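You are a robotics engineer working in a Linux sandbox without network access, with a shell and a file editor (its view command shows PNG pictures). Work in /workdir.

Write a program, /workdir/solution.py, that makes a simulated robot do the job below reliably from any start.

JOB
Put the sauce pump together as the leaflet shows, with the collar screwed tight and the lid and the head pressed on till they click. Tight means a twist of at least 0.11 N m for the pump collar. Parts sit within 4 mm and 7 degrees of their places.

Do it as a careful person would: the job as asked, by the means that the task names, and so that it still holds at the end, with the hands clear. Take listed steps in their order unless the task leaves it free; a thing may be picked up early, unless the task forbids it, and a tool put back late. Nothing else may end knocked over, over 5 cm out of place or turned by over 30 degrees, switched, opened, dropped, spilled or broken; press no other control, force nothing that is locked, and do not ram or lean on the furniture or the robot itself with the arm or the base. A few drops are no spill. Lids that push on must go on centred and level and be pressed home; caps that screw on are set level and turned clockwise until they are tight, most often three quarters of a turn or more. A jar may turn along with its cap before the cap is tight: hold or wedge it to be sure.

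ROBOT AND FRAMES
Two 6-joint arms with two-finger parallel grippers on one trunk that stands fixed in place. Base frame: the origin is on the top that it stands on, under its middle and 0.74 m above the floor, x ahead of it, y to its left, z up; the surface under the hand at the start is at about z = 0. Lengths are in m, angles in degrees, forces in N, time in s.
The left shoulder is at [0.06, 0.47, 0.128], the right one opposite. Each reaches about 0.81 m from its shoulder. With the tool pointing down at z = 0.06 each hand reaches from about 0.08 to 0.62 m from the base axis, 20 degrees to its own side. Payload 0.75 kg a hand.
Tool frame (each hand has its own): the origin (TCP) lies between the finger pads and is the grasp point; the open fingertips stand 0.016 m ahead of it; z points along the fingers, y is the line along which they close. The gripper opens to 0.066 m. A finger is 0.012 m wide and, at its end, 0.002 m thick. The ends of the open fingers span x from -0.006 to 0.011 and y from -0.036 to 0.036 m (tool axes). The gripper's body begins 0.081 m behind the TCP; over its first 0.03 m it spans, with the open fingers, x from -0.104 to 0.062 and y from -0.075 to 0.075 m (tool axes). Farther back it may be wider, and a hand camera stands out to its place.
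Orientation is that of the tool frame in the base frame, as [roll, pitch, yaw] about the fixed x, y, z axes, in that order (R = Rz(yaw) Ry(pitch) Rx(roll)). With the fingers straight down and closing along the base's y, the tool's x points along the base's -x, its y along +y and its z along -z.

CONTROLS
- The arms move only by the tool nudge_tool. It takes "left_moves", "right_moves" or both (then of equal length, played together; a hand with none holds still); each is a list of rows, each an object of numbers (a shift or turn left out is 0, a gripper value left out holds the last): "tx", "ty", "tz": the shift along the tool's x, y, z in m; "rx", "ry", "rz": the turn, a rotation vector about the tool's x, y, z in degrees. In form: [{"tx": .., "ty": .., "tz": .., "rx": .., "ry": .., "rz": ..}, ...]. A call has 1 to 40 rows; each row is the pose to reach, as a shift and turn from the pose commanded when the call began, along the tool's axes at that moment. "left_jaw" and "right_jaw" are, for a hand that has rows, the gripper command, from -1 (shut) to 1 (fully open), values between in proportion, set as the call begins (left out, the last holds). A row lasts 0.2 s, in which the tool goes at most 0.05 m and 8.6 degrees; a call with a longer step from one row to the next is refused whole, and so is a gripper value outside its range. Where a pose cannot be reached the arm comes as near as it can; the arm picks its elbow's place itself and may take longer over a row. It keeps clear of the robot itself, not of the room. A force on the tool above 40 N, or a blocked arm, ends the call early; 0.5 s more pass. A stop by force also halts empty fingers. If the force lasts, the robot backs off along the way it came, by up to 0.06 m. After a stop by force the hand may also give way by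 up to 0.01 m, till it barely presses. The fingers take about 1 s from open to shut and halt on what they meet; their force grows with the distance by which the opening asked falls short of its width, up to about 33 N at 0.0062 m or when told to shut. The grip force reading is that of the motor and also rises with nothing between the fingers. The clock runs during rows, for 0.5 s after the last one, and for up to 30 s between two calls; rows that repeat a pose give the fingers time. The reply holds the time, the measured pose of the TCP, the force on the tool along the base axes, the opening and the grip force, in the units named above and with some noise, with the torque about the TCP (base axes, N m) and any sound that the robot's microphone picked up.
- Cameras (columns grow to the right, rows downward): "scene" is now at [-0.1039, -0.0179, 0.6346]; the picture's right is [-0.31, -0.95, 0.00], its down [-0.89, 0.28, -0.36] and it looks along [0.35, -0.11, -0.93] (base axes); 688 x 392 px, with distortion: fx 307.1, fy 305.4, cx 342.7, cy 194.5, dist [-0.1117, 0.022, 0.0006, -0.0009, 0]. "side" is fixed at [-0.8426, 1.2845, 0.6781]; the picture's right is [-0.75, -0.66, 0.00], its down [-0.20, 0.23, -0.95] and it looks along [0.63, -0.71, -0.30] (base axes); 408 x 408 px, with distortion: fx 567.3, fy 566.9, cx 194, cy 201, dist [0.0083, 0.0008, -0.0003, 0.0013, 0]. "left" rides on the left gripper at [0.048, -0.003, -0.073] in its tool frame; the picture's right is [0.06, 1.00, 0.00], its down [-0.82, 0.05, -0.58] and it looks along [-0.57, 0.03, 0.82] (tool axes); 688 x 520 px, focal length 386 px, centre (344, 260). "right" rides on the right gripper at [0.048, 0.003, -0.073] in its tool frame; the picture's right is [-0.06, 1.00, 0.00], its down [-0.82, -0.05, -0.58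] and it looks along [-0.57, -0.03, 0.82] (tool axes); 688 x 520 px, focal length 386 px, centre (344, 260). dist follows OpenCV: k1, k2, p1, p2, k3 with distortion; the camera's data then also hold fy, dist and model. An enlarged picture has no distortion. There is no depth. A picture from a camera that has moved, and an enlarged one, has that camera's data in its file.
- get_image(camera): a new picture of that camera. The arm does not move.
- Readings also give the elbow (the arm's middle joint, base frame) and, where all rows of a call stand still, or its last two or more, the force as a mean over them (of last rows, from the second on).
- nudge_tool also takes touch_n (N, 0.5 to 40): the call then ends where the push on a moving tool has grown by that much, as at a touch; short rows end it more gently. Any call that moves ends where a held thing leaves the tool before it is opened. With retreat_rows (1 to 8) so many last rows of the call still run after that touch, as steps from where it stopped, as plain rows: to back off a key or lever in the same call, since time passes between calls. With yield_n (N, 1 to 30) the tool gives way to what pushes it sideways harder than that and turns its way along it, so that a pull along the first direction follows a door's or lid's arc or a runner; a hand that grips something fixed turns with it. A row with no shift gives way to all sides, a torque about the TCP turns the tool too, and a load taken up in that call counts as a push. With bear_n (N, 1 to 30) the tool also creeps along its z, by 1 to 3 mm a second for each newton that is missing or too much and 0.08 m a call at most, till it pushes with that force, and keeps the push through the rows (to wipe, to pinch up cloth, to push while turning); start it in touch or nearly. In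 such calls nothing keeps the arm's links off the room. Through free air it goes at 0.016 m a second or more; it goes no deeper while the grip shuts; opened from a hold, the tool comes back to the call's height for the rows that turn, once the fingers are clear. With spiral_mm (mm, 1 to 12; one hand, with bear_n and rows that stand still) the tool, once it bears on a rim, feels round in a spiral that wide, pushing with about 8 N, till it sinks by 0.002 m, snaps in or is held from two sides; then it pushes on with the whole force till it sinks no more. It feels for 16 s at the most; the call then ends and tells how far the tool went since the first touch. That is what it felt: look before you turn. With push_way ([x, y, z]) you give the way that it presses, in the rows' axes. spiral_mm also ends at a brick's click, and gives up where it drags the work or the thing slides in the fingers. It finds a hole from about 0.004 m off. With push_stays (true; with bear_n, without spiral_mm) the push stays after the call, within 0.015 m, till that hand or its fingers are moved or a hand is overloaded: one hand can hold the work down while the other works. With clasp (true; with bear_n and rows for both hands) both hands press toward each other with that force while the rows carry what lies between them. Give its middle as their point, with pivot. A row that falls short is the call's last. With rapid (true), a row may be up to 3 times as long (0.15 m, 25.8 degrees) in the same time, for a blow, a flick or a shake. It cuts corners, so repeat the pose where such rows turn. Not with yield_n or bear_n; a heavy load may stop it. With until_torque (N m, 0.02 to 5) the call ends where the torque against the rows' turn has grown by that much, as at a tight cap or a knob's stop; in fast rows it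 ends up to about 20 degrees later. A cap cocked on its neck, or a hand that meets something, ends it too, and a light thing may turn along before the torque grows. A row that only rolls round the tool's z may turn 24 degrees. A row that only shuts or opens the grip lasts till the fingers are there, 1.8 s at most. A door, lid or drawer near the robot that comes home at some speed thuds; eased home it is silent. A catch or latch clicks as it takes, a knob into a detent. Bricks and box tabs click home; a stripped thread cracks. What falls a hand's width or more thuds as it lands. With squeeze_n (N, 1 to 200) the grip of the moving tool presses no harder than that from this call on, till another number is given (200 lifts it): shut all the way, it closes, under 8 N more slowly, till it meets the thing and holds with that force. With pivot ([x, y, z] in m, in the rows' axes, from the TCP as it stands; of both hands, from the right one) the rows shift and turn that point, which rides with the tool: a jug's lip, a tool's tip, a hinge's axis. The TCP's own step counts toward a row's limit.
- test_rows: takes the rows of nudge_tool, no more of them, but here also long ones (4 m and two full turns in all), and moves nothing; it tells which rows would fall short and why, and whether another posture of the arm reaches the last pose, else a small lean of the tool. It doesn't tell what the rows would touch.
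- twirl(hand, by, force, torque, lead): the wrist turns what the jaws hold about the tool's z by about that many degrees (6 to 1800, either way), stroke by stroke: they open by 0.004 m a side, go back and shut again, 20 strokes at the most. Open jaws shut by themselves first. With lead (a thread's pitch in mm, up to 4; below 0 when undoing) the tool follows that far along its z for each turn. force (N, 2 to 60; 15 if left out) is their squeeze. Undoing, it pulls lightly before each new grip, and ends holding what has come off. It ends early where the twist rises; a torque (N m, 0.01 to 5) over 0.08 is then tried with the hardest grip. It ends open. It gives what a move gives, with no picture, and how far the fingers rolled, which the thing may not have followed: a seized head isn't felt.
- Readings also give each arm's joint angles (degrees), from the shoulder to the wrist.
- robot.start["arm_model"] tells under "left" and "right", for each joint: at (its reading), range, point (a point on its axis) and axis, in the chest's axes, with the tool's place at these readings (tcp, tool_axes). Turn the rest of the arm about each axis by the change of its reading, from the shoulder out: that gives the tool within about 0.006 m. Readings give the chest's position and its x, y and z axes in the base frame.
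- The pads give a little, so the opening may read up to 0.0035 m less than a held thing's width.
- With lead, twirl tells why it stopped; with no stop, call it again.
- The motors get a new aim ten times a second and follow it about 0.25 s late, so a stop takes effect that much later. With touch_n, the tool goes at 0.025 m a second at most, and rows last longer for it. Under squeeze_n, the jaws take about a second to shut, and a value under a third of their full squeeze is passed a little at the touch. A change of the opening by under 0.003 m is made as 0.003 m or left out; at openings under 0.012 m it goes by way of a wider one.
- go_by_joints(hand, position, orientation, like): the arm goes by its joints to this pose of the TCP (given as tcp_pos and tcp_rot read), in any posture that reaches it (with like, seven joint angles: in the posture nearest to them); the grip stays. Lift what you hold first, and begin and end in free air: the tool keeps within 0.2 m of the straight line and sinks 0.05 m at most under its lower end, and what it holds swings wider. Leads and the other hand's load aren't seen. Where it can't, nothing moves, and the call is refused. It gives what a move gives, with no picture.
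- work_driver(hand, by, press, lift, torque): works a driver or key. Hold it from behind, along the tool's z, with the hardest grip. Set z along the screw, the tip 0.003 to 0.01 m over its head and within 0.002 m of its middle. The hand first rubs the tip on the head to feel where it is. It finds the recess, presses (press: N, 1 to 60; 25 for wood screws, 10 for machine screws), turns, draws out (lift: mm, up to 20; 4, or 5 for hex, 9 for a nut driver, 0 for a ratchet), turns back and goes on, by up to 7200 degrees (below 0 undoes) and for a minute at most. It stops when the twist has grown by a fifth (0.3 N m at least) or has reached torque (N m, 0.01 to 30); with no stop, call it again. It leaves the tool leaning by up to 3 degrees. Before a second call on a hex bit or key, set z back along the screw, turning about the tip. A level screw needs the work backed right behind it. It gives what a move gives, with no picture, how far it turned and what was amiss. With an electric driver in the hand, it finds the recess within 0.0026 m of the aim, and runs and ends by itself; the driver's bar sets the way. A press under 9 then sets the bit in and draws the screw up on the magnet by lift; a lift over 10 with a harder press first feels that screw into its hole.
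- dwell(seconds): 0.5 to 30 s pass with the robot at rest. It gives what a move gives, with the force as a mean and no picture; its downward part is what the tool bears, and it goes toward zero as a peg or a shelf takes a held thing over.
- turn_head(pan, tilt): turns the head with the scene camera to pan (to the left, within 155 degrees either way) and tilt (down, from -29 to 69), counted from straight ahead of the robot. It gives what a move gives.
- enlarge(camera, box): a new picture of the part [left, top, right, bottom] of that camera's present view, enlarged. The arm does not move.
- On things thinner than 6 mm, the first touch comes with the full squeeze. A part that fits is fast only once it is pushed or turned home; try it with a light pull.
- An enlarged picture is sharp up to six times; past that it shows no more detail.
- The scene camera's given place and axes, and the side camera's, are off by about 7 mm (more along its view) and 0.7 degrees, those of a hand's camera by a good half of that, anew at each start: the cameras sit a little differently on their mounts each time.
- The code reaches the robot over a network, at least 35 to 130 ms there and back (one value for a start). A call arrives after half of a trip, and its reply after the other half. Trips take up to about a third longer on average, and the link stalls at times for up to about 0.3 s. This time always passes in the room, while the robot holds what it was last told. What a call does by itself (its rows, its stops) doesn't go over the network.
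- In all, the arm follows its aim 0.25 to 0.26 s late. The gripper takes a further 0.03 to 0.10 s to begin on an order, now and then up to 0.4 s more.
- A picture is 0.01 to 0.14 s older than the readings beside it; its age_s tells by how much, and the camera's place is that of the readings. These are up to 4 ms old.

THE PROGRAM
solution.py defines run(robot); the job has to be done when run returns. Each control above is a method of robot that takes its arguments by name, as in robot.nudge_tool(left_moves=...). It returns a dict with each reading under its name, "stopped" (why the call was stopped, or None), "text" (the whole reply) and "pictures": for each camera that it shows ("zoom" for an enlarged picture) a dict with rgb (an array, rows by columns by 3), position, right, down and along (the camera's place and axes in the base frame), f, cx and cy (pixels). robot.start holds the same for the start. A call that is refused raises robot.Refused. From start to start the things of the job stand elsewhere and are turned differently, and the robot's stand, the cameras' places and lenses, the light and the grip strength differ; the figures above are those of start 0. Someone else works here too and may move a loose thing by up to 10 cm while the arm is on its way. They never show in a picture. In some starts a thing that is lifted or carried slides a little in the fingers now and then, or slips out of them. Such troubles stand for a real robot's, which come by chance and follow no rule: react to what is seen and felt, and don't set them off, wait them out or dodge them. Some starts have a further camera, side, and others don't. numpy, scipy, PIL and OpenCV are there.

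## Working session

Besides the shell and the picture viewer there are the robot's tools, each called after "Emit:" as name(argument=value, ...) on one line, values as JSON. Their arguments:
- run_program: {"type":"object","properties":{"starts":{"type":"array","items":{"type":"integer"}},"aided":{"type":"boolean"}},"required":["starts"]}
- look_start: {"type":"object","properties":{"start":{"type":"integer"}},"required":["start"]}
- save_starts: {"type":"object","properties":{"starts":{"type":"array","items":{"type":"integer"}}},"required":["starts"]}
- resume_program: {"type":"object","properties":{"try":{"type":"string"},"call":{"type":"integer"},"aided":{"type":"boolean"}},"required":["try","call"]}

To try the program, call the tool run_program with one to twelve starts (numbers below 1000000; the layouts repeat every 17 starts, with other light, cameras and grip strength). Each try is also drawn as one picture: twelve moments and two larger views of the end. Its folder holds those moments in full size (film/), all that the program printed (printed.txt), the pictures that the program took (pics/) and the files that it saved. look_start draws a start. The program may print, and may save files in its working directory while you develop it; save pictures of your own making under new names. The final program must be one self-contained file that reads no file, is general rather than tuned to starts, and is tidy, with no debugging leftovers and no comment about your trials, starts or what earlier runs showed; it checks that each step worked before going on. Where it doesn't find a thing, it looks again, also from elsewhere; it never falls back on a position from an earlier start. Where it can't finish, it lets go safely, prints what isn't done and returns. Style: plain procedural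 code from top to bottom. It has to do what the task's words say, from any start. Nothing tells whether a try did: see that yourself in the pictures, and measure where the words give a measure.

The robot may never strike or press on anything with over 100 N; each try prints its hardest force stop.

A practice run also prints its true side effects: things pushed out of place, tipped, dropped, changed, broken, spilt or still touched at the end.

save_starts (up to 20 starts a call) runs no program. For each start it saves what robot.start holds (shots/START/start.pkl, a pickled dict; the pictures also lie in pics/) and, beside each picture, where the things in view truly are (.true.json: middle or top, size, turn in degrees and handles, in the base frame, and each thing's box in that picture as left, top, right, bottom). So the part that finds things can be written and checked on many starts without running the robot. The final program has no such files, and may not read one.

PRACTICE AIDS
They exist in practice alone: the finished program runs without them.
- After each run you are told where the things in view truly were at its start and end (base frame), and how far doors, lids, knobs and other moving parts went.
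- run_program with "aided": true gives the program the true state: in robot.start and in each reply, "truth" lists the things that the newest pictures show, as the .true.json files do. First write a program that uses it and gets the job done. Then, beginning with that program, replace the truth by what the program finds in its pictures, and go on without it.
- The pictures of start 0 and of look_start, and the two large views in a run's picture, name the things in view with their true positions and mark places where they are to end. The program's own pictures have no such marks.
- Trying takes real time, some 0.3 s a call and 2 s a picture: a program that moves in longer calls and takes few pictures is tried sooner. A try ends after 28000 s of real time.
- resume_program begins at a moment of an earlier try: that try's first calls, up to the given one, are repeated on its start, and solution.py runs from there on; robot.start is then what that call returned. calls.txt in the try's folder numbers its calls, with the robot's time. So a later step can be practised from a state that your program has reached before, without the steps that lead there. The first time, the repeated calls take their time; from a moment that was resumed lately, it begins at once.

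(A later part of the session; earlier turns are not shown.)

Emit:
run_program(starts=[612,614,615,616,618,619,620,621,622,623,626,627])

```text
start 612: the program ran to its end; ended at 1267 s after 697 calls; force stops 1, the hardest at 40 N; side effects: none; picture: runs/035_start612/film.png
truly, at the start (base frame, m): sauce pot middle [0.213, -0.044, 0.059], turned -116.0 degrees; pump barrel middle [0.28, -0.217, 0.073], turned -38.0 degrees; valve ball middle [0.237, -0.319, 0.007], turned 14.0 degrees; pump spring middle [0.083, -0.262, 0.01], turned -89.0 degrees; pump plunger middle [0.19, -0.27, 0.058], turned -90.0 degrees; pot lid middle [0.354, 0.262, 0.025], turned 166.0 degrees; pump collar middle [0.214, 0.135, 0.026], turned -112.0 degrees; pump head middle [0.081, 0.163, 0.016], turned -26.0 degrees; label feeder middle [0.226, 0.64, 0.038], turned -90.0 degrees; sauce pump works board middle [0.24, -0.23, 0.017], turned -90.0 degrees; sauce pump cap board middle [0.255, 0.17, 0.009], turned -90.0 degrees; sauce pump leaflet middle [0.503, -0.043, 0.133], turned -89.0 degrees
truly, at the end (base frame, m): sauce pot middle [0.213, -0.044, 0.059], turned -116.0 degrees; pump barrel middle [0.213, -0.044, 0.094], turned -11.0 degrees; pump spring middle [0.213, -0.044, 0.089], turned 166.0 degrees; pump plunger middle [0.213, -0.044, 0.176], turned 43.0 degrees; pot lid middle [0.213, -0.044, 0.124], turned -43.0 degrees; pump collar middle [0.213, -0.044, 0.148], turned -158.0 degrees; pump head middle [0.081, 0.163, 0.016], turned -26.0 degrees; sauce pump works board middle [0.24, -0.23, 0.017], turned -90.0 degrees; sauce pump cap board middle [0.255, 0.17, 0.009], turned -90.0 degrees; label feeder middle [0.226, 0.64, 0.038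], turned -90.0 degrees; sauce pump leaflet middle [0.503, -0.043, 0.133], turned -89.0 degrees
Setback: the lid is not where it was
Setback: the right arm was stopped: stopped in row 1 (right hand): the force on the tool passed its limit at 40 N (the readings are from after the stop); the commanded pose is now the measured one
Setback: the left arm fell short of its aim
Setback: the left arm fell short of its aim
Setback: the left arm fell short of its aim
Setback: the left arm fell short of its aim
Setback: the left arm fell short of its aim
Setback: the left arm fell short of its aim
Setback: the left arm fell short of its aim
Setback: the left arm fell short of its aim
Setback: the left arm fell short of its aim
Setback: the left arm fell short of its aim
Not done: putting in the head

start 614: the program ran to its end; ended at 878 s after 518 calls; force stops 0; side effects: none; picture: runs/035_start614/film.png
truly, at the start (base frame, m): sauce pot middle [0.183, -0.05, 0.059], turned -68.0 degrees; pump barrel middle [0.209, -0.176, 0.073], turned 159.0 degrees; valve ball middle [0.342, -0.293, 0.015], turned 113.0 degrees; pump spring middle [0.213, -0.348, 0.01], turned -178.0 degrees; pump plunger middle [0.19, -0.27, 0.058], turned -90.0 degrees; pot lid middle [0.298, 0.118, 0.028], turned 106.0 degrees; pump collar middle [0.163, 0.265, 0.023], turned 131.0 degrees; pump head middle [0.087, 0.176, 0.013], turned -131.0 degrees; sauce pump leaflet middle [0.502, -0.021, 0.133], turned -91.0 degrees; sauce pump cap board middle [0.255, 0.17, 0.009], turned -90.0 degrees; sauce pump works board middle [0.24, -0.23, 0.017], turned -90.0 degrees
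truly, at the end (base frame, m): sauce pot middle [0.183, -0.05, 0.059], turned -68.0 degrees; pump barrel middle [0.183, -0.049, 0.094], turned 178.0 degrees; pump spring middle [0.184, -0.048, 0.089], turned 26.0 degrees; pump plunger middle [0.183, -0.05, 0.176], turned 60.0 degrees; pot lid middle [0.183, -0.05, 0.124], turned -60.0 degrees; pump collar middle [0.183, -0.05, 0.148], turned -88.0 degrees; pump head middle [0.159, -0.058, 0.227], turned -71.0 degrees; sauce pump works board middle [0.239, -0.23, 0.017], turned -90.0 degrees; sauce pump cap board middle [0.255, 0.17, 0.009], turned -90.0 degrees; label feeder middle [0.226, 0.64, 0.038], turned -90.0 degrees
The sauce pump is put together.

start 615: the program ran to its end; ended at 920 s after 546 calls; force stops 0; side effects: none; picture: runs/035_start615/film.png
truly, at the start (base frame, m): sauce pot middle [0.202, -0.04, 0.059], turned -59.0 degrees; pump barrel middle [0.323, -0.07, 0.016], turned 179.0 degrees; valve ball middle [0.258, -0.201, 0.015], turned 40.0 degrees; pump spring middle [0.081, -0.273, 0.01], turned -90.0 degrees; pump plunger middle [0.19, -0.27, 0.058], turned -90.0 degrees; pot lid middle [0.321, 0.186, 0.028], turned -84.0 degrees; pump collar middle [0.22, 0.189, 0.026], turned -95.0 degrees; pump head middle [0.146, 0.326, 0.016], turned 78.0 degrees; sauce pump leaflet middle [0.501, 0.032, 0.133], turned -93.0 degrees; sauce pump cap board middle [0.255, 0.17, 0.009], turned -90.0 degrees; sauce pump works board middle [0.24, -0.23, 0.017], turned -90.0 degrees
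truly, at the end (base frame, m): sauce pot middle [0.202, -0.04, 0.059], turned -59.0 degrees; pump barrel middle [0.202, -0.04, 0.094], turned -116.0 degrees; valve ball middle [0.201, -0.041, 0.041], turned 68.0 degrees; pump spring middle [0.202, -0.041, 0.089], turned 80.0 degrees; pump plunger middle [0.201, -0.04, 0.176], turned 60.0 degrees; pot lid middle [0.202, -0.04, 0.124], turned 109.0 degrees; pump collar middle [0.202, -0.04, 0.148], turned -92.0 degrees; pump head middle [0.18, -0.052, 0.227], turned -60.0 degrees; sauce pump works board middle [0.24, -0.23, 0.017], turned -90.0 degrees; sauce pump cap board middle [0.255, 0.17, 0.009], turned -90.0 degrees; label feeder middle [0.226, 0.64, 0.038], turned -90.0 degrees; sauce pump leaflet middle [0.501, 0.032, 0.133], turned -93.0 degrees
The sauce pump is put together.

start 616: the program ran to its end; ended at 899 s after 525 calls; force stops 0; side effects: none; picture: runs/035_start616/film.png
truly, at the start (base frame, m): sauce pot middle [0.262, -0.002, 0.059], turned 104.0 degrees; pump barrel middle [0.275, -0.115, 0.032], turned 25.0 degrees; valve ball middle [0.172, -0.32, 0.015], turned 6.0 degrees; pump spring middle [0.369, -0.119, 0.01], turned 153.0 degrees; pump plunger middle [0.203, -0.303, 0.058], turned -85.0 degrees; pot lid middle [0.315, 0.17, 0.028], turned -90.0 degrees; pump collar middle [0.117, 0.205, 0.023], turned 130.0 degrees; pump head middle [0.186, 0.128, 0.024], turned -90.0 degrees; sauce pump leaflet middle [0.5, -0.107, 0.133], turned -92.0 degrees; sauce pump cap board middle [0.255, 0.17, 0.009], turned -90.0 degrees; sauce pump works board middle [0.249, -0.258, 0.017], turned -85.0 degrees
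truly, at the end (base frame, m): sauce pot middle [0.262, -0.002, 0.059], turned 104.0 degrees; pump barrel middle [0.262, -0.003, 0.094], turned 54.0 degrees; valve ball middle [0.262, -0.002, 0.041], turned -70.0 degrees; pump spring middle [0.262, -0.003, 0.089], turned -36.0 degrees; pump plunger middle [0.262, -0.003, 0.176], turned 150.0 degrees; pot lid middle [0.262, -0.002, 0.124], turned -93.0 degrees; pump collar middle [0.262, -0.002, 0.148], turned -165.0 degrees; pump head middle [0.286, 0.003, 0.229], turned 104.0 degrees; sauce pump works board middle [0.249, -0.259, 0.017], turned -85.0 degrees; sauce pump cap board middle [0.255, 0.17, 0.009], turned -90.0 degrees; label feeder middle [0.226, 0.64, 0.038], turned -90.0 degrees; sauce pump leaflet middle [0.5, -0.107, 0.133], turned -92.0 degrees
Setback: the lid is not where it was
The sauce pump is put together.

start 618: the program ran to its end; ended at 901 s after 550 calls; force stops 0; side effects: none; picture: runs/035_start618/film.png
truly, at the start (base frame, m): sauce pot middle [0.219, -0.021, 0.059], turned -135.0 degrees; pump barrel middle [0.352, -0.196, 0.073], turned -164.0 degrees; valve ball middle [0.157, -0.317, 0.015], turned -111.0 degrees; pump spring middle [0.24, -0.316, 0.046], turned -35.0 degrees; pump plunger middle [0.204, -0.297, 0.058], turned -97.0 degrees; pot lid middle [0.293, 0.164, 0.028], turned -34.0 degrees; pump collar middle [0.161, 0.258, 0.024], turned 22.0 degrees; pump head middle [0.125, 0.143, 0.024], turned -108.0 degrees; sauce pump works board middle [0.259, -0.263, 0.017], turned -97.0 degrees; label feeder middle [0.226, 0.64, 0.038], turned -90.0 degrees; sauce pump leaflet middle [0.502, -0.03, 0.133], turned -90.0 degrees; sauce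 pump cap board middle [0.255, 0.17, 0.009], turned -90.0 degrees
truly, at the end (base frame, m): sauce pot middle [0.219, -0.021, 0.059], turned -135.0 degrees; pump barrel middle [0.218, -0.022, 0.094], turned -136.0 degrees; pump spring middle [0.219, -0.021, 0.089], turned -37.0 degrees; pump plunger middle [0.218, -0.022, 0.176], turned 70.0 degrees; pot lid middle [0.219, -0.021, 0.124], turned -66.0 degrees; pump collar middle [0.219, -0.021, 0.148], turned 160.0 degrees; pump head middle [0.201, -0.005, 0.229], turned -136.0 degrees; sauce pump works board middle [0.259, -0.263, 0.017], turned -97.0 degrees; sauce pump cap board middle [0.255, 0.17, 0.009], turned -90.0 degrees; label feeder middle [0.226, 0.64, 0.038], turned -90.0 degrees
The sauce pump is put together.

start 619: the program ran to its end; ended at 894 s after 508 calls; force stops 0; side effects: none; picture: runs/035_start619/film.png
truly, at the start (base frame, m): sauce pot middle [0.157, -0.035, 0.059], turned -39.0 degrees; pump barrel middle [0.246, -0.385, 0.016], turned 2.0 degrees; pump spring middle [-0.014, -0.137, 0.01], turned -107.0 degrees; pump plunger middle [0.09, -0.27, 0.058], turned -90.0 degrees; pot lid middle [0.197, 0.249, 0.028], turned 92.0 degrees; pump collar middle [0.037, 0.249, 0.023], turned -170.0 degrees; pump head middle [0.083, 0.12, 0.024], turned -164.0 degrees; sauce pump works board middle [0.14, -0.23, 0.017], turned -90.0 degrees; sauce pump leaflet middle [0.401, -0.036, 0.133], turned -90.0 degrees; label feeder middle [0.126, 0.64, 0.038], turned -90.0 degrees
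truly, at the end (base frame, m): sauce pot middle [0.157, -0.036, 0.059], turned -39.0 degrees; pump barrel middle [0.157, -0.037, 0.094], turned 67.0 degrees; pump spring middle [0.157, -0.037, 0.089], turned 9.0 degrees; pump plunger middle [0.157, -0.036, 0.176], turned 134.0 degrees; pot lid middle [0.157, -0.036, 0.124], turned 77.0 degrees; pump collar middle [0.157, -0.036, 0.148], turned -103.0 degrees; pump head middle [0.141, -0.055, 0.228], turned -39.0 degrees; sauce pump works board middle [0.14, -0.23, 0.017], turned -90.0 degrees; sauce pump cap board middle [0.155, 0.17, 0.009], turned -90.0 degrees; sauce pump leaflet middle [0.401, -0.036, 0.133], turned -90.0 degrees; label feeder middle [0.126, 0.64, 0.038], turned -90.0 degrees
The sauce pump is put together.

start 620: the program ran to its end; ended at 876 s after 506 calls; force stops 0; side effects: none; picture: runs/035_start620/film.png
truly, at the start (base frame, m): sauce pot middle [0.166, -0.043, 0.059], turned -171.0 degrees; pump barrel middle [0.318, -0.284, 0.073], turned -44.0 degrees; valve ball middle [0.233, -0.163, 0.015], turned 172.0 degrees; pump spring middle [0.295, -0.104, 0.01], turned -174.0 degrees; pump plunger middle [0.173, -0.26, 0.058], turned -94.0 degrees; pot lid middle [0.285, 0.228, 0.028], turned 10.0 degrees; pump collar middle [0.153, 0.258, 0.023], turned -44.0 degrees; pump head middle [0.128, 0.162, 0.024], turned -69.0 degrees; sauce pump leaflet middle [0.503, -0.015, 0.133], turned -89.0 degrees; sauce pump cap board middle [0.251, 0.156, 0.009], turned -95.0 degrees; sauce pump works board middle [0.226, -0.223, 0.017], turned -94.0 degrees
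truly, at the end (base frame, m): sauce pot middle [0.166, -0.044, 0.059], turned -171.0 degrees; pump barrel middle [0.165, -0.043, 0.094], turned 0.0 degrees; valve ball middle [0.165, -0.044, 0.041], turned 176.0 degrees; pump spring middle [0.166, -0.043, 0.089], turned 50.0 degrees; pump plunger middle [0.166, -0.044, 0.176], turned 55.0 degrees; pot lid middle [0.166, -0.044, 0.124], turned 84.0 degrees; pump collar middle [0.166, -0.044, 0.148], turned 125.0 degrees; pump head middle [0.163, -0.02, 0.229], turned -173.0 degrees; sauce pump works board middle [0.226, -0.223, 0.017], turned -94.0 degrees; sauce pump cap board middle [0.251, 0.156, 0.009], turned -95.0 degrees; label feeder middle [0.226, 0.64, 0.038], turned -90.0 degrees
The sauce pump is put together.

start 621: the program ran to its end; ended at 888 s after 533 calls; force stops 0; side effects: none; picture: runs/035_start621/film.png
truly, at the start (base frame, m): sauce pot middle [0.184, -0.05, 0.059], turned 75.0 degrees; pump barrel middle [0.371, -0.384, 0.016], turned 20.0 degrees; valve ball middle [0.09, -0.221, 0.007], turned 25.0 degrees; pump spring middle [0.152, -0.174, 0.046], turned -57.0 degrees; pump plunger middle [0.19, -0.27, 0.058], turned -90.0 degrees; pot lid middle [0.315, 0.17, 0.028], turned -90.0 degrees; pump collar middle [0.137, 0.207, 0.026], turned -62.0 degrees; pump head middle [0.126, 0.116, 0.024], turned -79.0 degrees; sauce pump works board middle [0.24, -0.23, 0.017], turned -90.0 degrees; label feeder middle [0.226, 0.64, 0.038], turned -90.0 degrees; sauce pump leaflet middle [0.497, -0.049, 0.133], turned -90.0 degrees; sauce pump cap board middle [0.255, 0.17, 0.009], turned -90.0 degrees
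truly, at the end (base frame, m): sauce pot middle [0.184, -0.051, 0.059], turned 75.0 degrees; pump barrel middle [0.184, -0.051, 0.094], turned 142.0 degrees; pump spring middle [0.184, -0.051, 0.089], turned 72.0 degrees; pump plunger middle [0.184, -0.051, 0.176], turned 149.0 degrees; pot lid middle [0.184, -0.051, 0.124], turned 29.0 degrees; pump collar middle [0.184, -0.051, 0.148], turned -43.0 degrees; pump head middle [0.208, -0.058, 0.226], turned 74.0 degrees; sauce pump works board middle [0.24, -0.23, 0.017], turned -90.0 degrees; sauce pump cap board middle [0.255, 0.17, 0.009], turned -90.0 degrees; label feeder middle [0.226, 0.64, 0.038], turned -90.0 degrees; sauce pump leaflet middle [0.497, -0.049, 0.133], turned -90.0 degrees
Setback: the fingers did not close on the ball
The sauce pump is put together.

start 622: the program ran to its end; ended at 892 s after 536 calls; force stops 0; side effects: none; picture: runs/035_start622/film.png
truly, at the start (base frame, m): sauce pot middle [0.227, -0.056, 0.059], turned -15.0 degrees; pump barrel middle [0.313, -0.305, 0.073], turned 114.0 degrees; pump spring middle [0.153, -0.232, 0.046], turned 146.0 degrees; pump plunger middle [0.179, -0.286, 0.058], turned -92.0 degrees; pot lid middle [0.311, 0.203, 0.028], turned 12.0 degrees; pump collar middle [0.354, 0.079, 0.024], turned -19.0 degrees; pump head middle [0.265, 0.038, 0.016], turned -59.0 degrees; label feeder middle [0.226, 0.64, 0.038], turned -90.0 degrees; sauce pump works board middle [0.23, -0.248, 0.017], turned -92.0 degrees; sauce pump cap board middle [0.255, 0.17, 0.009], turned -90.0 degrees; sauce pump leaflet middle [0.495, -0.03, 0.133], turned -90.0 degrees
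truly, at the end (base frame, m): sauce pot middle [0.226, -0.056, 0.059], turned -15.0 degrees; pump barrel middle [0.227, -0.055, 0.094], turned 158.0 degrees; pump spring middle [0.227, -0.055, 0.089], turned -71.0 degrees; pump plunger middle [0.227, -0.055, 0.176], turned 146.0 degrees; pot lid middle [0.226, -0.056, 0.124], turned 128.0 degrees; pump collar middle [0.226, -0.056, 0.148], turned -91.0 degrees; pump head middle [0.221, -0.079, 0.228], turned -14.0 degrees; sauce pump works board middle [0.229, -0.248, 0.017], turned -92.0 degrees; sauce pump cap board middle [0.255, 0.17, 0.009], turned -90.0 degrees; label feeder middle [0.226, 0.64, 0.038], turned -90.0 degrees; sauce pump leaflet middle [0.495, -0.03, 0.133], turned -90.0 degrees
The sauce pump is put together.

start 623: the program ran to its end; ended at 873 s after 534 calls; force stops 0; side effects: none; picture: runs/035_start623/film.png
truly, at the start (base frame, m): sauce pot middle [0.259, -0.029, 0.059], turned 170.0 degrees; pump barrel middle [0.325, -0.204, 0.073], turned 106.0 degrees; valve ball middle [0.123, -0.2, 0.015], turned 38.0 degrees; pump spring middle [0.182, -0.114, 0.01], turned 26.0 degrees; pump plunger middle [0.194, -0.273, 0.058], turned -79.0 degrees; pot lid middle [0.303, 0.246, 0.028], turned 110.0 degrees; pump collar middle [0.173, 0.246, 0.026], turned 86.0 degrees; pump head middle [0.06, 0.155, 0.016], turned -8.0 degrees; sauce pump leaflet middle [0.503, 0.005, 0.133], turned -89.0 degrees; sauce pump cap board middle [0.255, 0.17, 0.009], turned -90.0 degrees; sauce pump works board middle [0.236, -0.224, 0.017], turned -79.0 degrees
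truly, at the end (base frame, m): sauce pot middle [0.259, -0.029, 0.059], turned 170.0 degrees; pump barrel middle [0.259, -0.029, 0.094], turned 149.0 degrees; valve ball middle [0.259, -0.029, 0.041], turned 38.0 degrees; pump spring middle [0.26, -0.029, 0.089], turned 112.0 degrees; pump plunger middle [0.26, -0.029, 0.176], turned 146.0 degrees; pot lid middle [0.259, -0.029, 0.124], turned -55.0 degrees; pump collar middle [0.259, -0.029, 0.148], turned 159.0 degrees; pump head middle [0.265, -0.004, 0.227], turned 168.0 degrees; sauce pump works board middle [0.235, -0.225, 0.017], turned -79.0 degrees; sauce pump cap board middle [0.255, 0.17, 0.009], turned -90.0 degrees; label feeder middle [0.226, 0.64, 0.038], turned -90.0 degrees
The sauce pump is put together.

start 626: the program ran to its end; ended at 891 s after 530 calls; force stops 0; side effects: none; picture: runs/035_start626/film.png
truly, at the start (base frame, m): sauce pot middle [0.181, -0.052, 0.059], turned -4.0 degrees; pump barrel middle [0.137, -0.206, 0.073], turned 117.0 degrees; valve ball middle [0.005, -0.272, 0.007], turned -119.0 degrees; pump spring middle [0.373, -0.353, 0.01], turned -175.0 degrees; pump plunger middle [0.19, -0.27, 0.058], turned -90.0 degrees; pot lid middle [0.305, 0.195, 0.028], turned 16.0 degrees; pump collar middle [0.189, 0.211, 0.026], turned -87.0 degrees; pump head middle [0.098, 0.221, 0.018], turned -98.0 degrees; label feeder middle [0.226, 0.64, 0.038], turned -90.0 degrees; sauce pump cap board middle [0.251, 0.172, 0.009], turned -87.0 degrees; sauce pump works board middle [0.24, -0.23, 0.017], turned -90.0 degrees
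truly, at the end (base frame, m): sauce pot middle [0.181, -0.052, 0.059], turned -4.0 degrees; pump barrel middle [0.18, -0.051, 0.094], turned 56.0 degrees; pump spring middle [0.181, -0.052, 0.089], turned -90.0 degrees; pump plunger middle [0.181, -0.051, 0.176], turned 60.0 degrees; pot lid middle [0.181, -0.052, 0.124], turned 119.0 degrees; pump collar middle [0.181, -0.052, 0.148], turned 98.0 degrees; pump head middle [0.179, -0.076, 0.227], turned -4.0 degrees; sauce pump works board middle [0.24, -0.231, 0.017], turned -90.0 degrees; sauce pump cap board middle [0.251, 0.172, 0.009], turned -87.0 degrees; label feeder middle [0.226, 0.64, 0.038], turned -90.0 degrees; sauce pump leaflet middle [0.495, -0.03, 0.133], turned -90.0 degrees
Setback: the spring is not where it was
The sauce pump is put together.

start 627: the program ran to its end; ended at 926 s after 542 calls; force stops 0; side effects: none; picture: runs/035_start627/film.png
truly, at the start (base frame, m): sauce pot middle [0.196, -0.034, 0.059], turned 153.0 degrees; pump barrel middle [0.292, -0.168, 0.073], turned -86.0 degrees; valve ball middle [0.205, -0.198, 0.015], turned -95.0 degrees; pump spring middle [0.231, -0.259, 0.046], turned -149.0 degrees; pump plunger middle [0.177, -0.273, 0.058], turned -95.0 degrees; pot lid middle [0.315, 0.17, 0.028], turned -90.0 degrees; pump collar middle [0.122, 0.248, 0.022], turned 133.0 degrees; pump head middle [0.07, 0.135, 0.016], turned -146.0 degrees; sauce pump leaflet middle [0.5, -0.081, 0.133], turned -92.0 degrees; sauce pump cap board middle [0.255, 0.17, 0.009], turned -90.0 degrees; sauce pump works board middle [0.231, -0.238, 0.017], turned -95.0 degrees
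truly, at the end (base frame, m): sauce pot middle [0.196, -0.034, 0.059], turned 153.0 degrees; pump barrel middle [0.197, -0.034, 0.094], turned -71.0 degrees; valve ball middle [0.197, -0.034, 0.041], turned 19.0 degrees; pump spring middle [0.197, -0.034, 0.089], turned -147.0 degrees; pump plunger middle [0.197, -0.034, 0.176], turned 43.0 degrees; pot lid middle [0.196, -0.034, 0.124], turned -121.0 degrees; pump collar middle [0.196, -0.034, 0.148], turned 170.0 degrees; pump head middle [0.209, -0.012, 0.227], turned 151.0 degrees; sauce pump works board middle [0.234, -0.239, 0.017], turned -96.0 degrees; sauce pump cap board middle [0.255, 0.17, 0.009], turned -90.0 degrees; label feeder middle [0.226, 0.64, 0.038], turned -90.0 degrees; sauce pump leaflet middle [0.5, -0.081, 0.133], turned -92.0 degrees
The sauce pump is put together.
```

View /workdir/runs/035_start612/film.png

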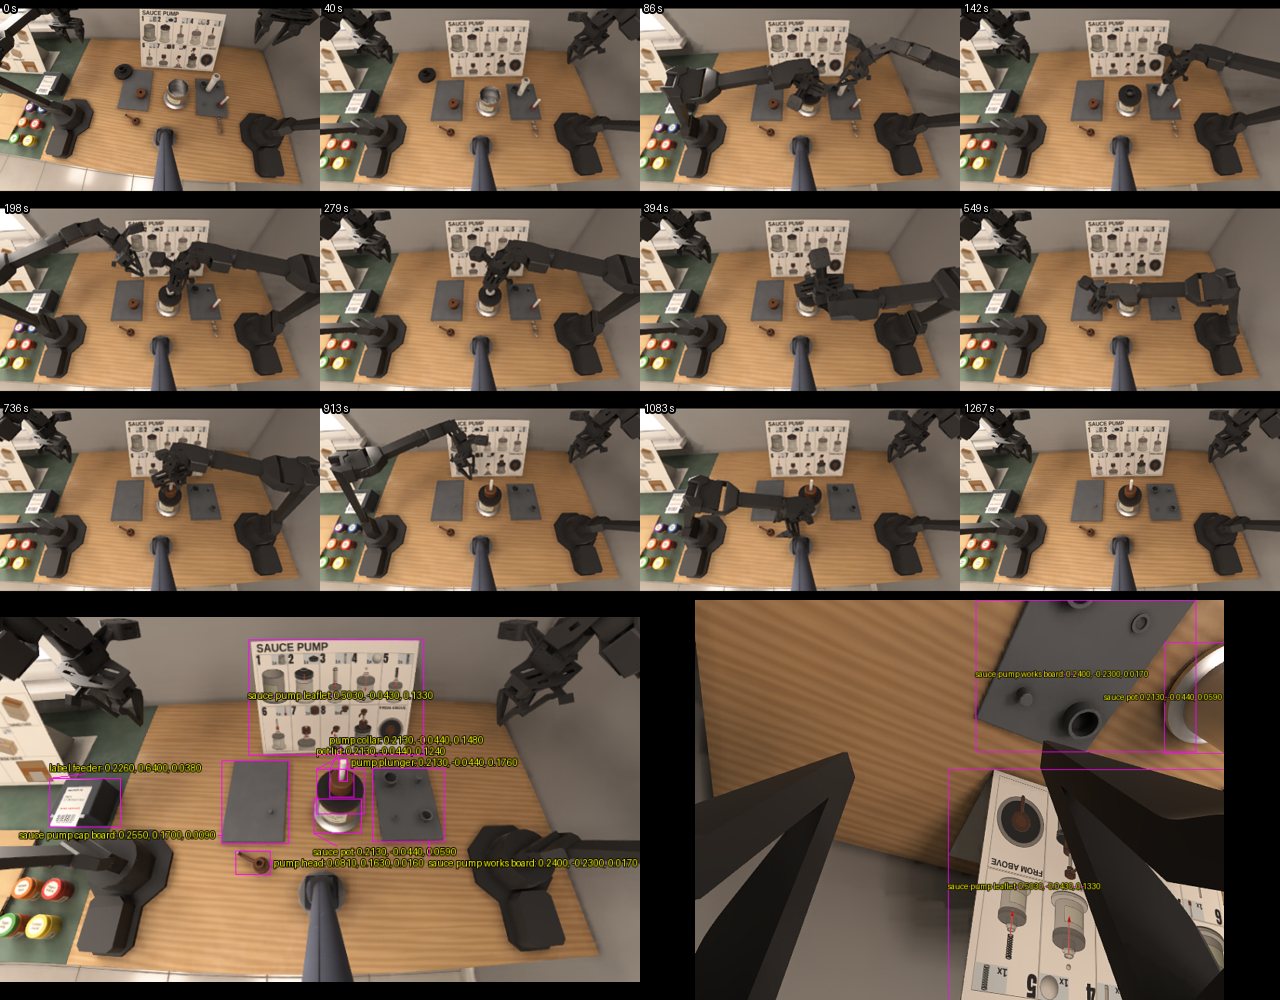

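```bash
cd /workdir && ls runs/035_start612 runs/035_start612/film && wc -l runs/035_start612/calls.txt && sed -n 440,560p runs/035_start612/calls.txt | cut -c1-220
```

```text
runs/035_start612:
calls.txt
film
film.png
pics
printed.txt
solution.py

runs/035_start612/film:
00_0s.png
01_40s.png
02_86s.png
03_142s.png
04_198s.png
05_279s.png
06_394s.png
07_549s.png
08_736s.png
09_913s.png
10_1083s.png
11_1267s.png
697 runs/035_start612/calls.txt
440 696.8 s nudge_tool
441 698.0 s nudge_tool
442 700.4 s nudge_tool
443 700.5 s enlarge
444 700.6 s enlarge
445 703.5 s nudge_tool
446 705.2 s nudge_tool
447 706.6 s nudge_tool
448 716.4 s nudge_tool
449 717.8 s nudge_tool
450 719.0 s nudge_tool
451 721.4 s nudge_tool
452 721.5 s enlarge
453 721.6 s enlarge
454 724.2 s nudge_tool
455 725.4 s nudge_tool
456 726.8 s nudge_tool
457 736.2 s nudge_tool
458 737.6 s nudge_tool
459 738.8 s nudge_tool
460 741.2 s nudge_tool
461 741.3 s enlarge
462 741.5 s enlarge
463 744.1 s nudge_tool
464 745.5 s nudge_tool
465 754.5 s nudge_tool
466 756.0 s nudge_tool
467 757.2 s nudge_tool
468 759.6 s nudge_tool
469 759.7 s enlarge
470 759.8 s enlarge
471 762.6 s nudge_tool
472 763.8 s nudge_tool
473 765.2 s nudge_tool
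474 774.6 s nudge_tool
475 776.0 s nudge_tool
476 777.2 s nudge_tool
477 779.6 s nudge_tool
478 779.7 s enlarge
479 779.8 s enlarge
480 782.5 s nudge_tool
481 783.9 s nudge_tool
482 793.6 s nudge_tool
483 794.4 s nudge_tool
484 795.2 s nudge_tool
485 796.0 s nudge_tool
486 796.8 s nudge_tool
487 797.6 s nudge_tool
488 799.0 s nudge_tool
489 800.2 s nudge_tool
490 802.6 s nudge_tool
491 802.7 s enlarge
492 802.9 s enlarge
493 805.2 s nudge_tool
494 807.2 s nudge_tool
495 812.3 s nudge_tool
496 812.4 s enlarge
497 812.5 s enlarge
498 812.6 s enlarge
499 812.8 s enlarge
500 812.9 s enlarge
501 813.0 s enlarge
502 813.1 s enlarge
503 813.2 s enlarge
504 813.3 s enlarge
505 814.1 s enlarge
506 818.1 s nudge_tool
507 818.2 s enlarge
508 822.9 s nudge_tool
509 827.0 s nudge_tool
510 827.1 s enlarge
511 831.9 s nudge_tool
512 842.0 s nudge_tool
513 844.1 s dwell
514 854.0 s nudge_tool
515 854.1 s enlarge
516 854.2 s enlarge
517 854.3 s enlarge
518 854.4 s enlarge
519 854.5 s enlarge
520 854.6 s enlarge
521 854.8 s enlarge
522 854.9 s enlarge
523 855.0 s enlarge
524 855.8 s enlarge
525 859.8 s nudge_tool
526 859.9 s enlarge
527 864.7 s nudge_tool
528 868.8 s nudge_tool
529 868.9 s enlarge
530 873.7 s nudge_tool
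531 894.1 s nudge_tool
532 896.1 s dwell
533 898.2 s nudge_tool
534 900.5 s nudge_tool
535 907.0 s nudge_tool
536 907.1 s enlarge
537 907.2 s enlarge
538 907.3 s enlarge
539 907.4 s enlarge
540 907.5 s enlarge
541 907.7 s enlarge
542 907.8 s enlarge
543 907.9 s enlarge
544 908.0 s enlarge
545 908.9 s enlarge
546 913.0 s nudge_tool
547 913.0 s enlarge
548 917.9 s nudge_tool
549 921.9 s nudge_tool
550 922.0 s enlarge
551 926.8 s nudge_tool
552 942.6 s nudge_tool
553 944.7 s dwell
554 951.2 s nudge_tool
555 952.7 s nudge_tool
556 952.8 s enlarge
557 952.9 s enlarge
558 953.0 s enlarge
559 953.1 s enlarge
560 953.2 s enlarge
```

```bash
cd /workdir && cat src/50_motion.py src/55_paths.py
```

```text
# ---------------------------------------------------------------- moving the arms

SAG = np.array([0, -0.65, -0.55, 0, -0.1, 0]) * DEG  # the lead of the command that bears the arm's weight
PLAY = np.array([0.25, 0.48, 0.22, 0.04, 0.02, 0.04]) * DEG  # the further lead that overcomes a joint's friction
STIFFNESS = np.array([60.0, 265, 227, 15, 37, 10])  # N m per radian
SCATTER = 0.13 * DEG  # of a joint that is moved
BEARING = 12  # N: an upward force that the joints' friction does not account for
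SLACK = 6 * DEG  # by which a joint may pass the range that is planned with

# The errors of an arm's readings: lasting ones of the joints, the shoulder's place, and ones that change with posture.
LASTING = np.r_[np.array([0.8, 1, 1, 2, 3, 3.5]) * DEG, np.full(3, 8 * MM)]
PASSING = np.array([0.25, 0.25, 0.3, 0.6, 0.6, 0.6]) * DEG
CLICKED = set()  # the parts that were held while a click was heard


def update_arm(hand):
    arm = ARMS[hand]
    arm['q'] = arm['read'] + arm['errors'][:6] + arm['errors'][9:]
    put(hand, forward(hand, arm['q']))


def note(reply):
    """Takes over the readings of a reply. What is known of an arm's passing errors fades as it moves."""
    for hand, arm in ARMS.items():
        axes = Rotation.from_euler('xyz', reply[hand + '_tcp_rot'], degrees=True).as_matrix()
        read = inverse(hand, pose(reply[hand + '_tcp_pos'] + arm['errors'][6:9], axes))
        moved = read - arm.get('read', read)
        kept = np.r_[np.ones(9), np.full(6, np.exp(-norm(moved * [1, 1, 1, 0.5, 0.5, 0.03]) / 0.8))]
        arm['doubt'] = arm['doubt'] * np.outer(kept, kept) + np.diag(np.r_[LASTING, PASSING] ** 2 * (1 - kept ** 2))
        arm.update(read=read, errors=arm['errors'] * kept, lead=arm['lead'] - moved, width=reply[hand + '_width'])
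        update_arm(hand)
    if any(word in reply['text'] for word in ('snap', 'click')):
        CLICKED.update(name for hand in SIDE for name in family(hand))
    return reply


def error_effect(hand):
    J = jacobian(hand, ARMS[hand]['q'])
    return np.c_[J, np.eye(6, 3), J]


def hand_doubt(hand):
    """How far the hand may be from where it is believed to be, as (mm, degrees)."""
    H = error_effect(hand)
    spread = np.sqrt(np.diag(H @ ARMS[hand]['doubt'] @ H.T))
    return np.hypot(spread[:3] / MM, 0.8), np.hypot(spread[3:] / DEG, 0.25)


def learn(hand):
    """Accounts for the pose in which a hand was seen by the errors of its readings."""
    arm, H = ARMS[hand], error_effect(hand)
    doubt = arm['doubt'] + np.diag(np.r_[0 * LASTING, 0.5 * PASSING] ** 2)
    gain = doubt @ H.T @ inv(H @ doubt @ H.T + 1e-10 * np.eye(6))
    arm['errors'] = arm['errors'] + gain @ twist_between(forward(hand, arm['q']), world(hand))
    arm['doubt'] = doubt - gain @ H @ doubt
    update_arm(hand)


def along_path(hand, path, pace):
    """Joints along a path, one set for each row, easing in and out."""
    path = np.array(path)
    q = np.vstack([np.linspace(a, b, 20, endpoint=False) for a, b in zip(path, path[1:])] + [path[-1]])
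    T = forward(hand, q)
    turn = Rotation.from_matrix(np.swapaxes(T[:-1, :3, :3], 1, 2) @ T[1:, :3, :3]).magnitude()
    rows = np.max([norm(np.diff(T[:, :3, 3], axis=0), axis=1) / pace, turn / (170 * DEG * pace),
                   np.abs(np.diff(q, axis=0)).max(1) / (230 * DEG * pace)], 0)
    done = np.r_[0, np.cumsum(rows + 1e-9)]
    count = int(done[-1]) + 4
    speed = np.minimum(np.minimum(np.arange(1, count + 1), np.arange(count, 0, -1)), 3)
    return np.array([np.interp(np.r_[0, np.cumsum(speed)] / speed.sum() * done[-1], done, column) for column in q.T]).T


def send(robot, hand, commands, **options):
    """Plays commanded joints as rows. A stop is a setback, unless it was asked for."""
    arm = ARMS[hand]
    commands = np.vstack([arm['q'] + arm['lead'], commands]) - arm['q'] + arm['read']
    poses = forward(hand, commands)
    for first in range(0, len(poses) - 1, 40):
        steps = inv(poses[first]) @ poses[first + 1:first + 41]
        rows = np.c_[steps[:, :3, 3], Rotation.from_matrix(steps[:, :3, :3]).as_rotvec(degrees=True)]
        rows = [dict(zip(('tx', 'ty', 'tz', 'rx', 'ry', 'rz'), row)) for row in rows.tolist()]
        reply = note(robot.nudge_tool(**{hand + '_moves': rows}, **options))
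        arm['lead'] = commands[first + len(rows)] - arm['read']
        if 'out of reach' in reply['text']:
            arm.update(lead=SAG, push=0 * SAG)
            raise Setback(f'the {hand} arm fell short of its aim')
        if reply['stopped']:
            arm.update(lead=0 * SAG, push=0 * SAG)
            if 'until_torque' not in options:
                raise Setback(f"the {hand} arm was stopped: {reply['stopped']}")
            break
    return reply


def drive(robot, hand, path, pace=0.033, push=0.0, free=True):
    """Moves along a path of joints, leading each by its friction and by a downward push in newtons.

    A joint that is not to move is commanded to the middle of its play, where friction holds it. A move through
    free air ends with a known lead, which keeps the reckoning of the command from drifting.
    """
    arm = ARMS[hand]
    if joint_margin(path[-1]) < min(-SLACK, joint_margin(arm['q']) - DEG):
        raise Setback(f'the {hand} arm cannot reach its aim')
    q = along_path(hand, [arm['q'], *path], pace)
    way = np.sign(np.diff(q, axis=0).round(7))
    lead = SAG + np.where(way == 0, np.clip(arm['lead'] - arm['push'] - SAG, -0.3 * PLAY, 0.3 * PLAY), PLAY * way)
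    bend = np.linspace(arm['push'], -push * jacobian(hand, q[-1])[2] / STIFFNESS, len(q))[1:]
    arm['push'] = bend[-1]
    reply = send(robot, hand, q[1:] + lead + bend)
    if free:
        moved = np.abs(arm['q'] - q[0]) / DEG
        trust = np.r_[moved[:3] > 0.12, np.where(moved[3:] > 3, 1, 0.35)]
        last_way = np.where(way[-1] == 0, np.sign(arm['q'] - q[0]), way[-1])
        arm['lead'] = arm['lead'] + trust * (SAG + PLAY * last_way - arm['lead'])
        arm['lead'][:3] = np.clip(arm['lead'], SAG - PLAY, SAG + PLAY)[:3]
    return reply


def straight(hand, tool):
    """Joints along the straight line from where the hand is to a pose, as far as the arm can follow it."""
    twist = twist_between(world(hand), tool)
    shares = np.linspace(0, 1, 2 + int(norm(twist[:3]) / 0.01))[1:]
    q = inverse(hand, np.array([shifted(world(hand), share * twist) for share in shares]))
    sound = (joint_margin(q) > -SLACK) & (np.abs(np.diff(np.vstack([ARMS[hand]['q'], q]), axis=0)).max(1) < 0.6)
    return [ARMS[hand]['q'], *q[np.logical_and.accumulate(sound)]]


def miss(hand, tool, point):
    """The twist from the hand to a pose, taken at a point that rides with the tool."""
    return twist_between(world(hand) @ pose(point), tool @ pose(point))


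def trim(hand, tool, point, weights):
    """The joints after a short move, and the miss to expect; big joints rest if their scatter would outweigh their help."""
    q, error = ARMS[hand]['q'], weights @ miss(hand, tool, point)
    J = jacobian(hand, q)
    J[:3] += np.cross(J[3:].T, world(hand)[:3, :3] @ point).T
    options = []
    for big in np.ndindex(2, 2, 2):
        A = weights @ J * np.r_[big, 1, 1, 1]
        step = np.linalg.lstsq(A, error, rcond=None)[0]
        options.append((q + step, np.hypot(norm(A @ step - error), 1.5 * SCATTER * norm(A[:, :3]))))
    return min(options, key=lambda option: option[1])


def tolerances(along, across, lengthwise, turn):
    """Weights for a miss from how much of it is tolerable across and along a direction (mm), and in degrees."""
    weights = np.eye(6) / (turn * DEG)
    weights[:3, :3] = (np.eye(3) - np.outer(along, along)) / (across * MM) + np.outer(along, along) / (lengthwise * MM)
    return weights


def settle(robot, hand, tool, point, weights):
    """Moves straight to a pose and trims till a point that rides with the tool is in place, or the hand bears on something."""
    error = miss(hand, tool, point)
    if norm(error[:3]) > 0.008 or norm(error[3:]) > 2 * DEG:
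        drive(robot, hand, straight(hand, tool), 0.012)
    for _ in range(8):
        q, expected = trim(hand, tool, point, weights)
        if norm(weights @ miss(hand, tool, point)) < np.hypot(expected, 0.9):
            break
        if drive(robot, hand, [q], 0.006)[hand + '_ft_force'][2] > BEARING and miss(hand, tool, point)[2] < 0:
            break


def roll(robot, hand, degrees, step, **options):
    """Turns the last joint alone, clockwise as the hand sees it, by so many degrees a row."""
    angles = np.linspace(0, degrees * DEG, 2 + int(abs(degrees) / step))[1:, None]
    return send(robot, hand, ARMS[hand]['q'] + ARMS[hand]['lead'] + angles * np.eye(6)[5], **options)


def set_jaws(robot, hand, width, **options):
    command = ARMS[hand]['q'] + ARMS[hand]['lead']
    return send(robot, hand, [command] * 2, **{hand + '_jaw': float(min(2 * width / FULL_WIDTH - 1, 1))}, **options)


# ---------------------------------------------------------------- keeping clear

AMPLE = 0.05  # wider gaps all count alike
SPARE = np.r_[np.zeros(FINGER_COUNT), np.full(len(PALM), 4 * MM), np.full(10, 12 * MM)]


def parked(hand):
    return np.array([-25 * SIDE[hand], -22, 100, 0, 100, 0]) * DEG


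def clearance(hand, q, width, skip=()):
    """For each set of joints, the least gap between the arm, with what it holds, and all else."""
    centres, radii = arm_spheres(hand, q, width)
    radii = radii + SPARE
    for name in set(family(hand)) - set(skip):
        load = apply(forward(hand, q) @ inv(world(hand)) @ world(name), SKIN[name])
        centres, radii = np.concatenate([centres, load], 1), np.r_[radii, np.zeros(len(SKIN[name]))]
    P, radii = centres.reshape(-1, 3), np.tile(radii, len(q))
    distance = np.min([WALL - np.abs(P[:, 1]), back_wall() - P[:, 0], floor_distance(P) + 1.5 * MM], 0)
    for name in present([*skip, *family(hand)]):
        near = np.nonzero(norm(P - middle_of(name), axis=1) < SIZE[name] + radii + AMPLE)[0]
        distance[near] = np.minimum(distance[near], thing_distance(name, apply(inv(world(name)), P[near])))
    if OTHER[hand] not in skip:
        others, sizes = arm_now(OTHER[hand])
        near = np.nonzero(box_distance(np.array([others.min(0), others.max(0)]), P) < radii + 2 * AMPLE)[0]
        distance[near] = np.minimum(distance[near], (cdist(P[near], others) - sizes - SPARE).min(1))
    return (distance - radii).reshape(len(q), -1).min(1).clip(None, AMPLE)


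def find_path(hand, goal, margin):
    """A path of joints that keeps a margin, which may narrow toward its ends. Edges are checked only when needed."""
    width, ends = ARMS[hand]['width'], np.array([ARMS[hand]['q'], goal])
    tools, gaps = forward(hand, ends), clearance(hand, ends, width)

    def clear(q):
        away = cdist(forward(hand, q)[:, :3, 3], tools[:, :3, 3])
        return clearance(hand, q, width) >= (gaps - 0.002 + 10 * margin * (away - 0.01).clip(0)).min(1).clip(None, margin)

    near = np.repeat(tools, 60, 0)
    near[:, :3, 3] += RNG.uniform(0, 0.15, (120, 1)) * UP - RNG.uniform(0, 0.08, (120, 1)) * near[:, :3, 2]
    mixed = RNG.dirichlet(np.full(3, 0.5), 300) @ [*ends, parked(hand)] + RNG.normal(size=(300, 6)) * 15 * DEG
    nodes = np.vstack([inverse(hand, near), mixed, parked(hand)])
    nodes = nodes[joint_margin(nodes) > 0]
    nodes = np.vstack([ends, nodes[clear(nodes)]])
    lengths = cdist(*[nodes * [1, 1, 0.8, 0.3, 0.4, 0.2]] * 2) + 0.05
    checked, tolls = set(), np.zeros(len(nodes))
    for _ in range(400):
        total, before = dijkstra(lengths + tolls + tolls[:, None], indices=1, return_predecessors=True)
        if np.isinf(total[0]):
            break
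        route = [0]
        while route[-1] != 1:
            route.append(before[route[-1]])
        for a, b in set(zip(route, route[1:])) - checked:
            if not clear(np.linspace(nodes[a], nodes[b], 3 + int(lengths[a, b] / 0.025))).all():
                lengths[a, b] = lengths[b, a] = np.inf
                tolls[[a, b]] += 0.06 * (np.array([a, b]) > 1)
                break
            checked.add((a, b))
        else:
            return nodes[route[1:]]
    return None


def travel(robot, hand, goal):
    if np.abs(goal - ARMS[hand]['q']).max() < 1.5 * DEG:
        return
    for margin in (0.045, 0.032, 0.02, 0.02, 0.02, 0.02):
        path = find_path(hand, goal, margin)
        if path is not None:
            drive(robot, hand, path)
            return
    raise Setback(f'there is no clear way for the {hand} arm')


def strain(hand, tools):
    """How awkward each run of poses (second last axis) is for the arm: infinite if it cannot make it. With the joints."""
    q = inverse(hand, tools)
    margin = joint_margin(q).min(-1)
    able = (margin > 2 * DEG) & (np.ptp(q, axis=-2).max(-1) < 50 * DEG)
    cost = 0.06 / (np.abs(margin) + 0.03) + 0.12 * np.abs(q[..., 0, 3]) + 0.04 * np.abs(q[..., 0, 5])
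    return np.where(able, cost, np.inf), q


def crowding(hand, q, widths, skip=()):
    """How tight each run of joints is for the arm: infinite if it touches something."""
    gap = np.zeros(len(q))
    for width in np.unique(widths):
        same = np.broadcast_to(widths == width, len(q))
        gap[same] = clearance(hand, q[same].reshape(-1, 6), width, skip).reshape(same.sum(), -1).min(1)
    return np.where(gap > 1.5 * MM, 2.5 * MM / (np.abs(gap) + 1e-6), np.inf)
```

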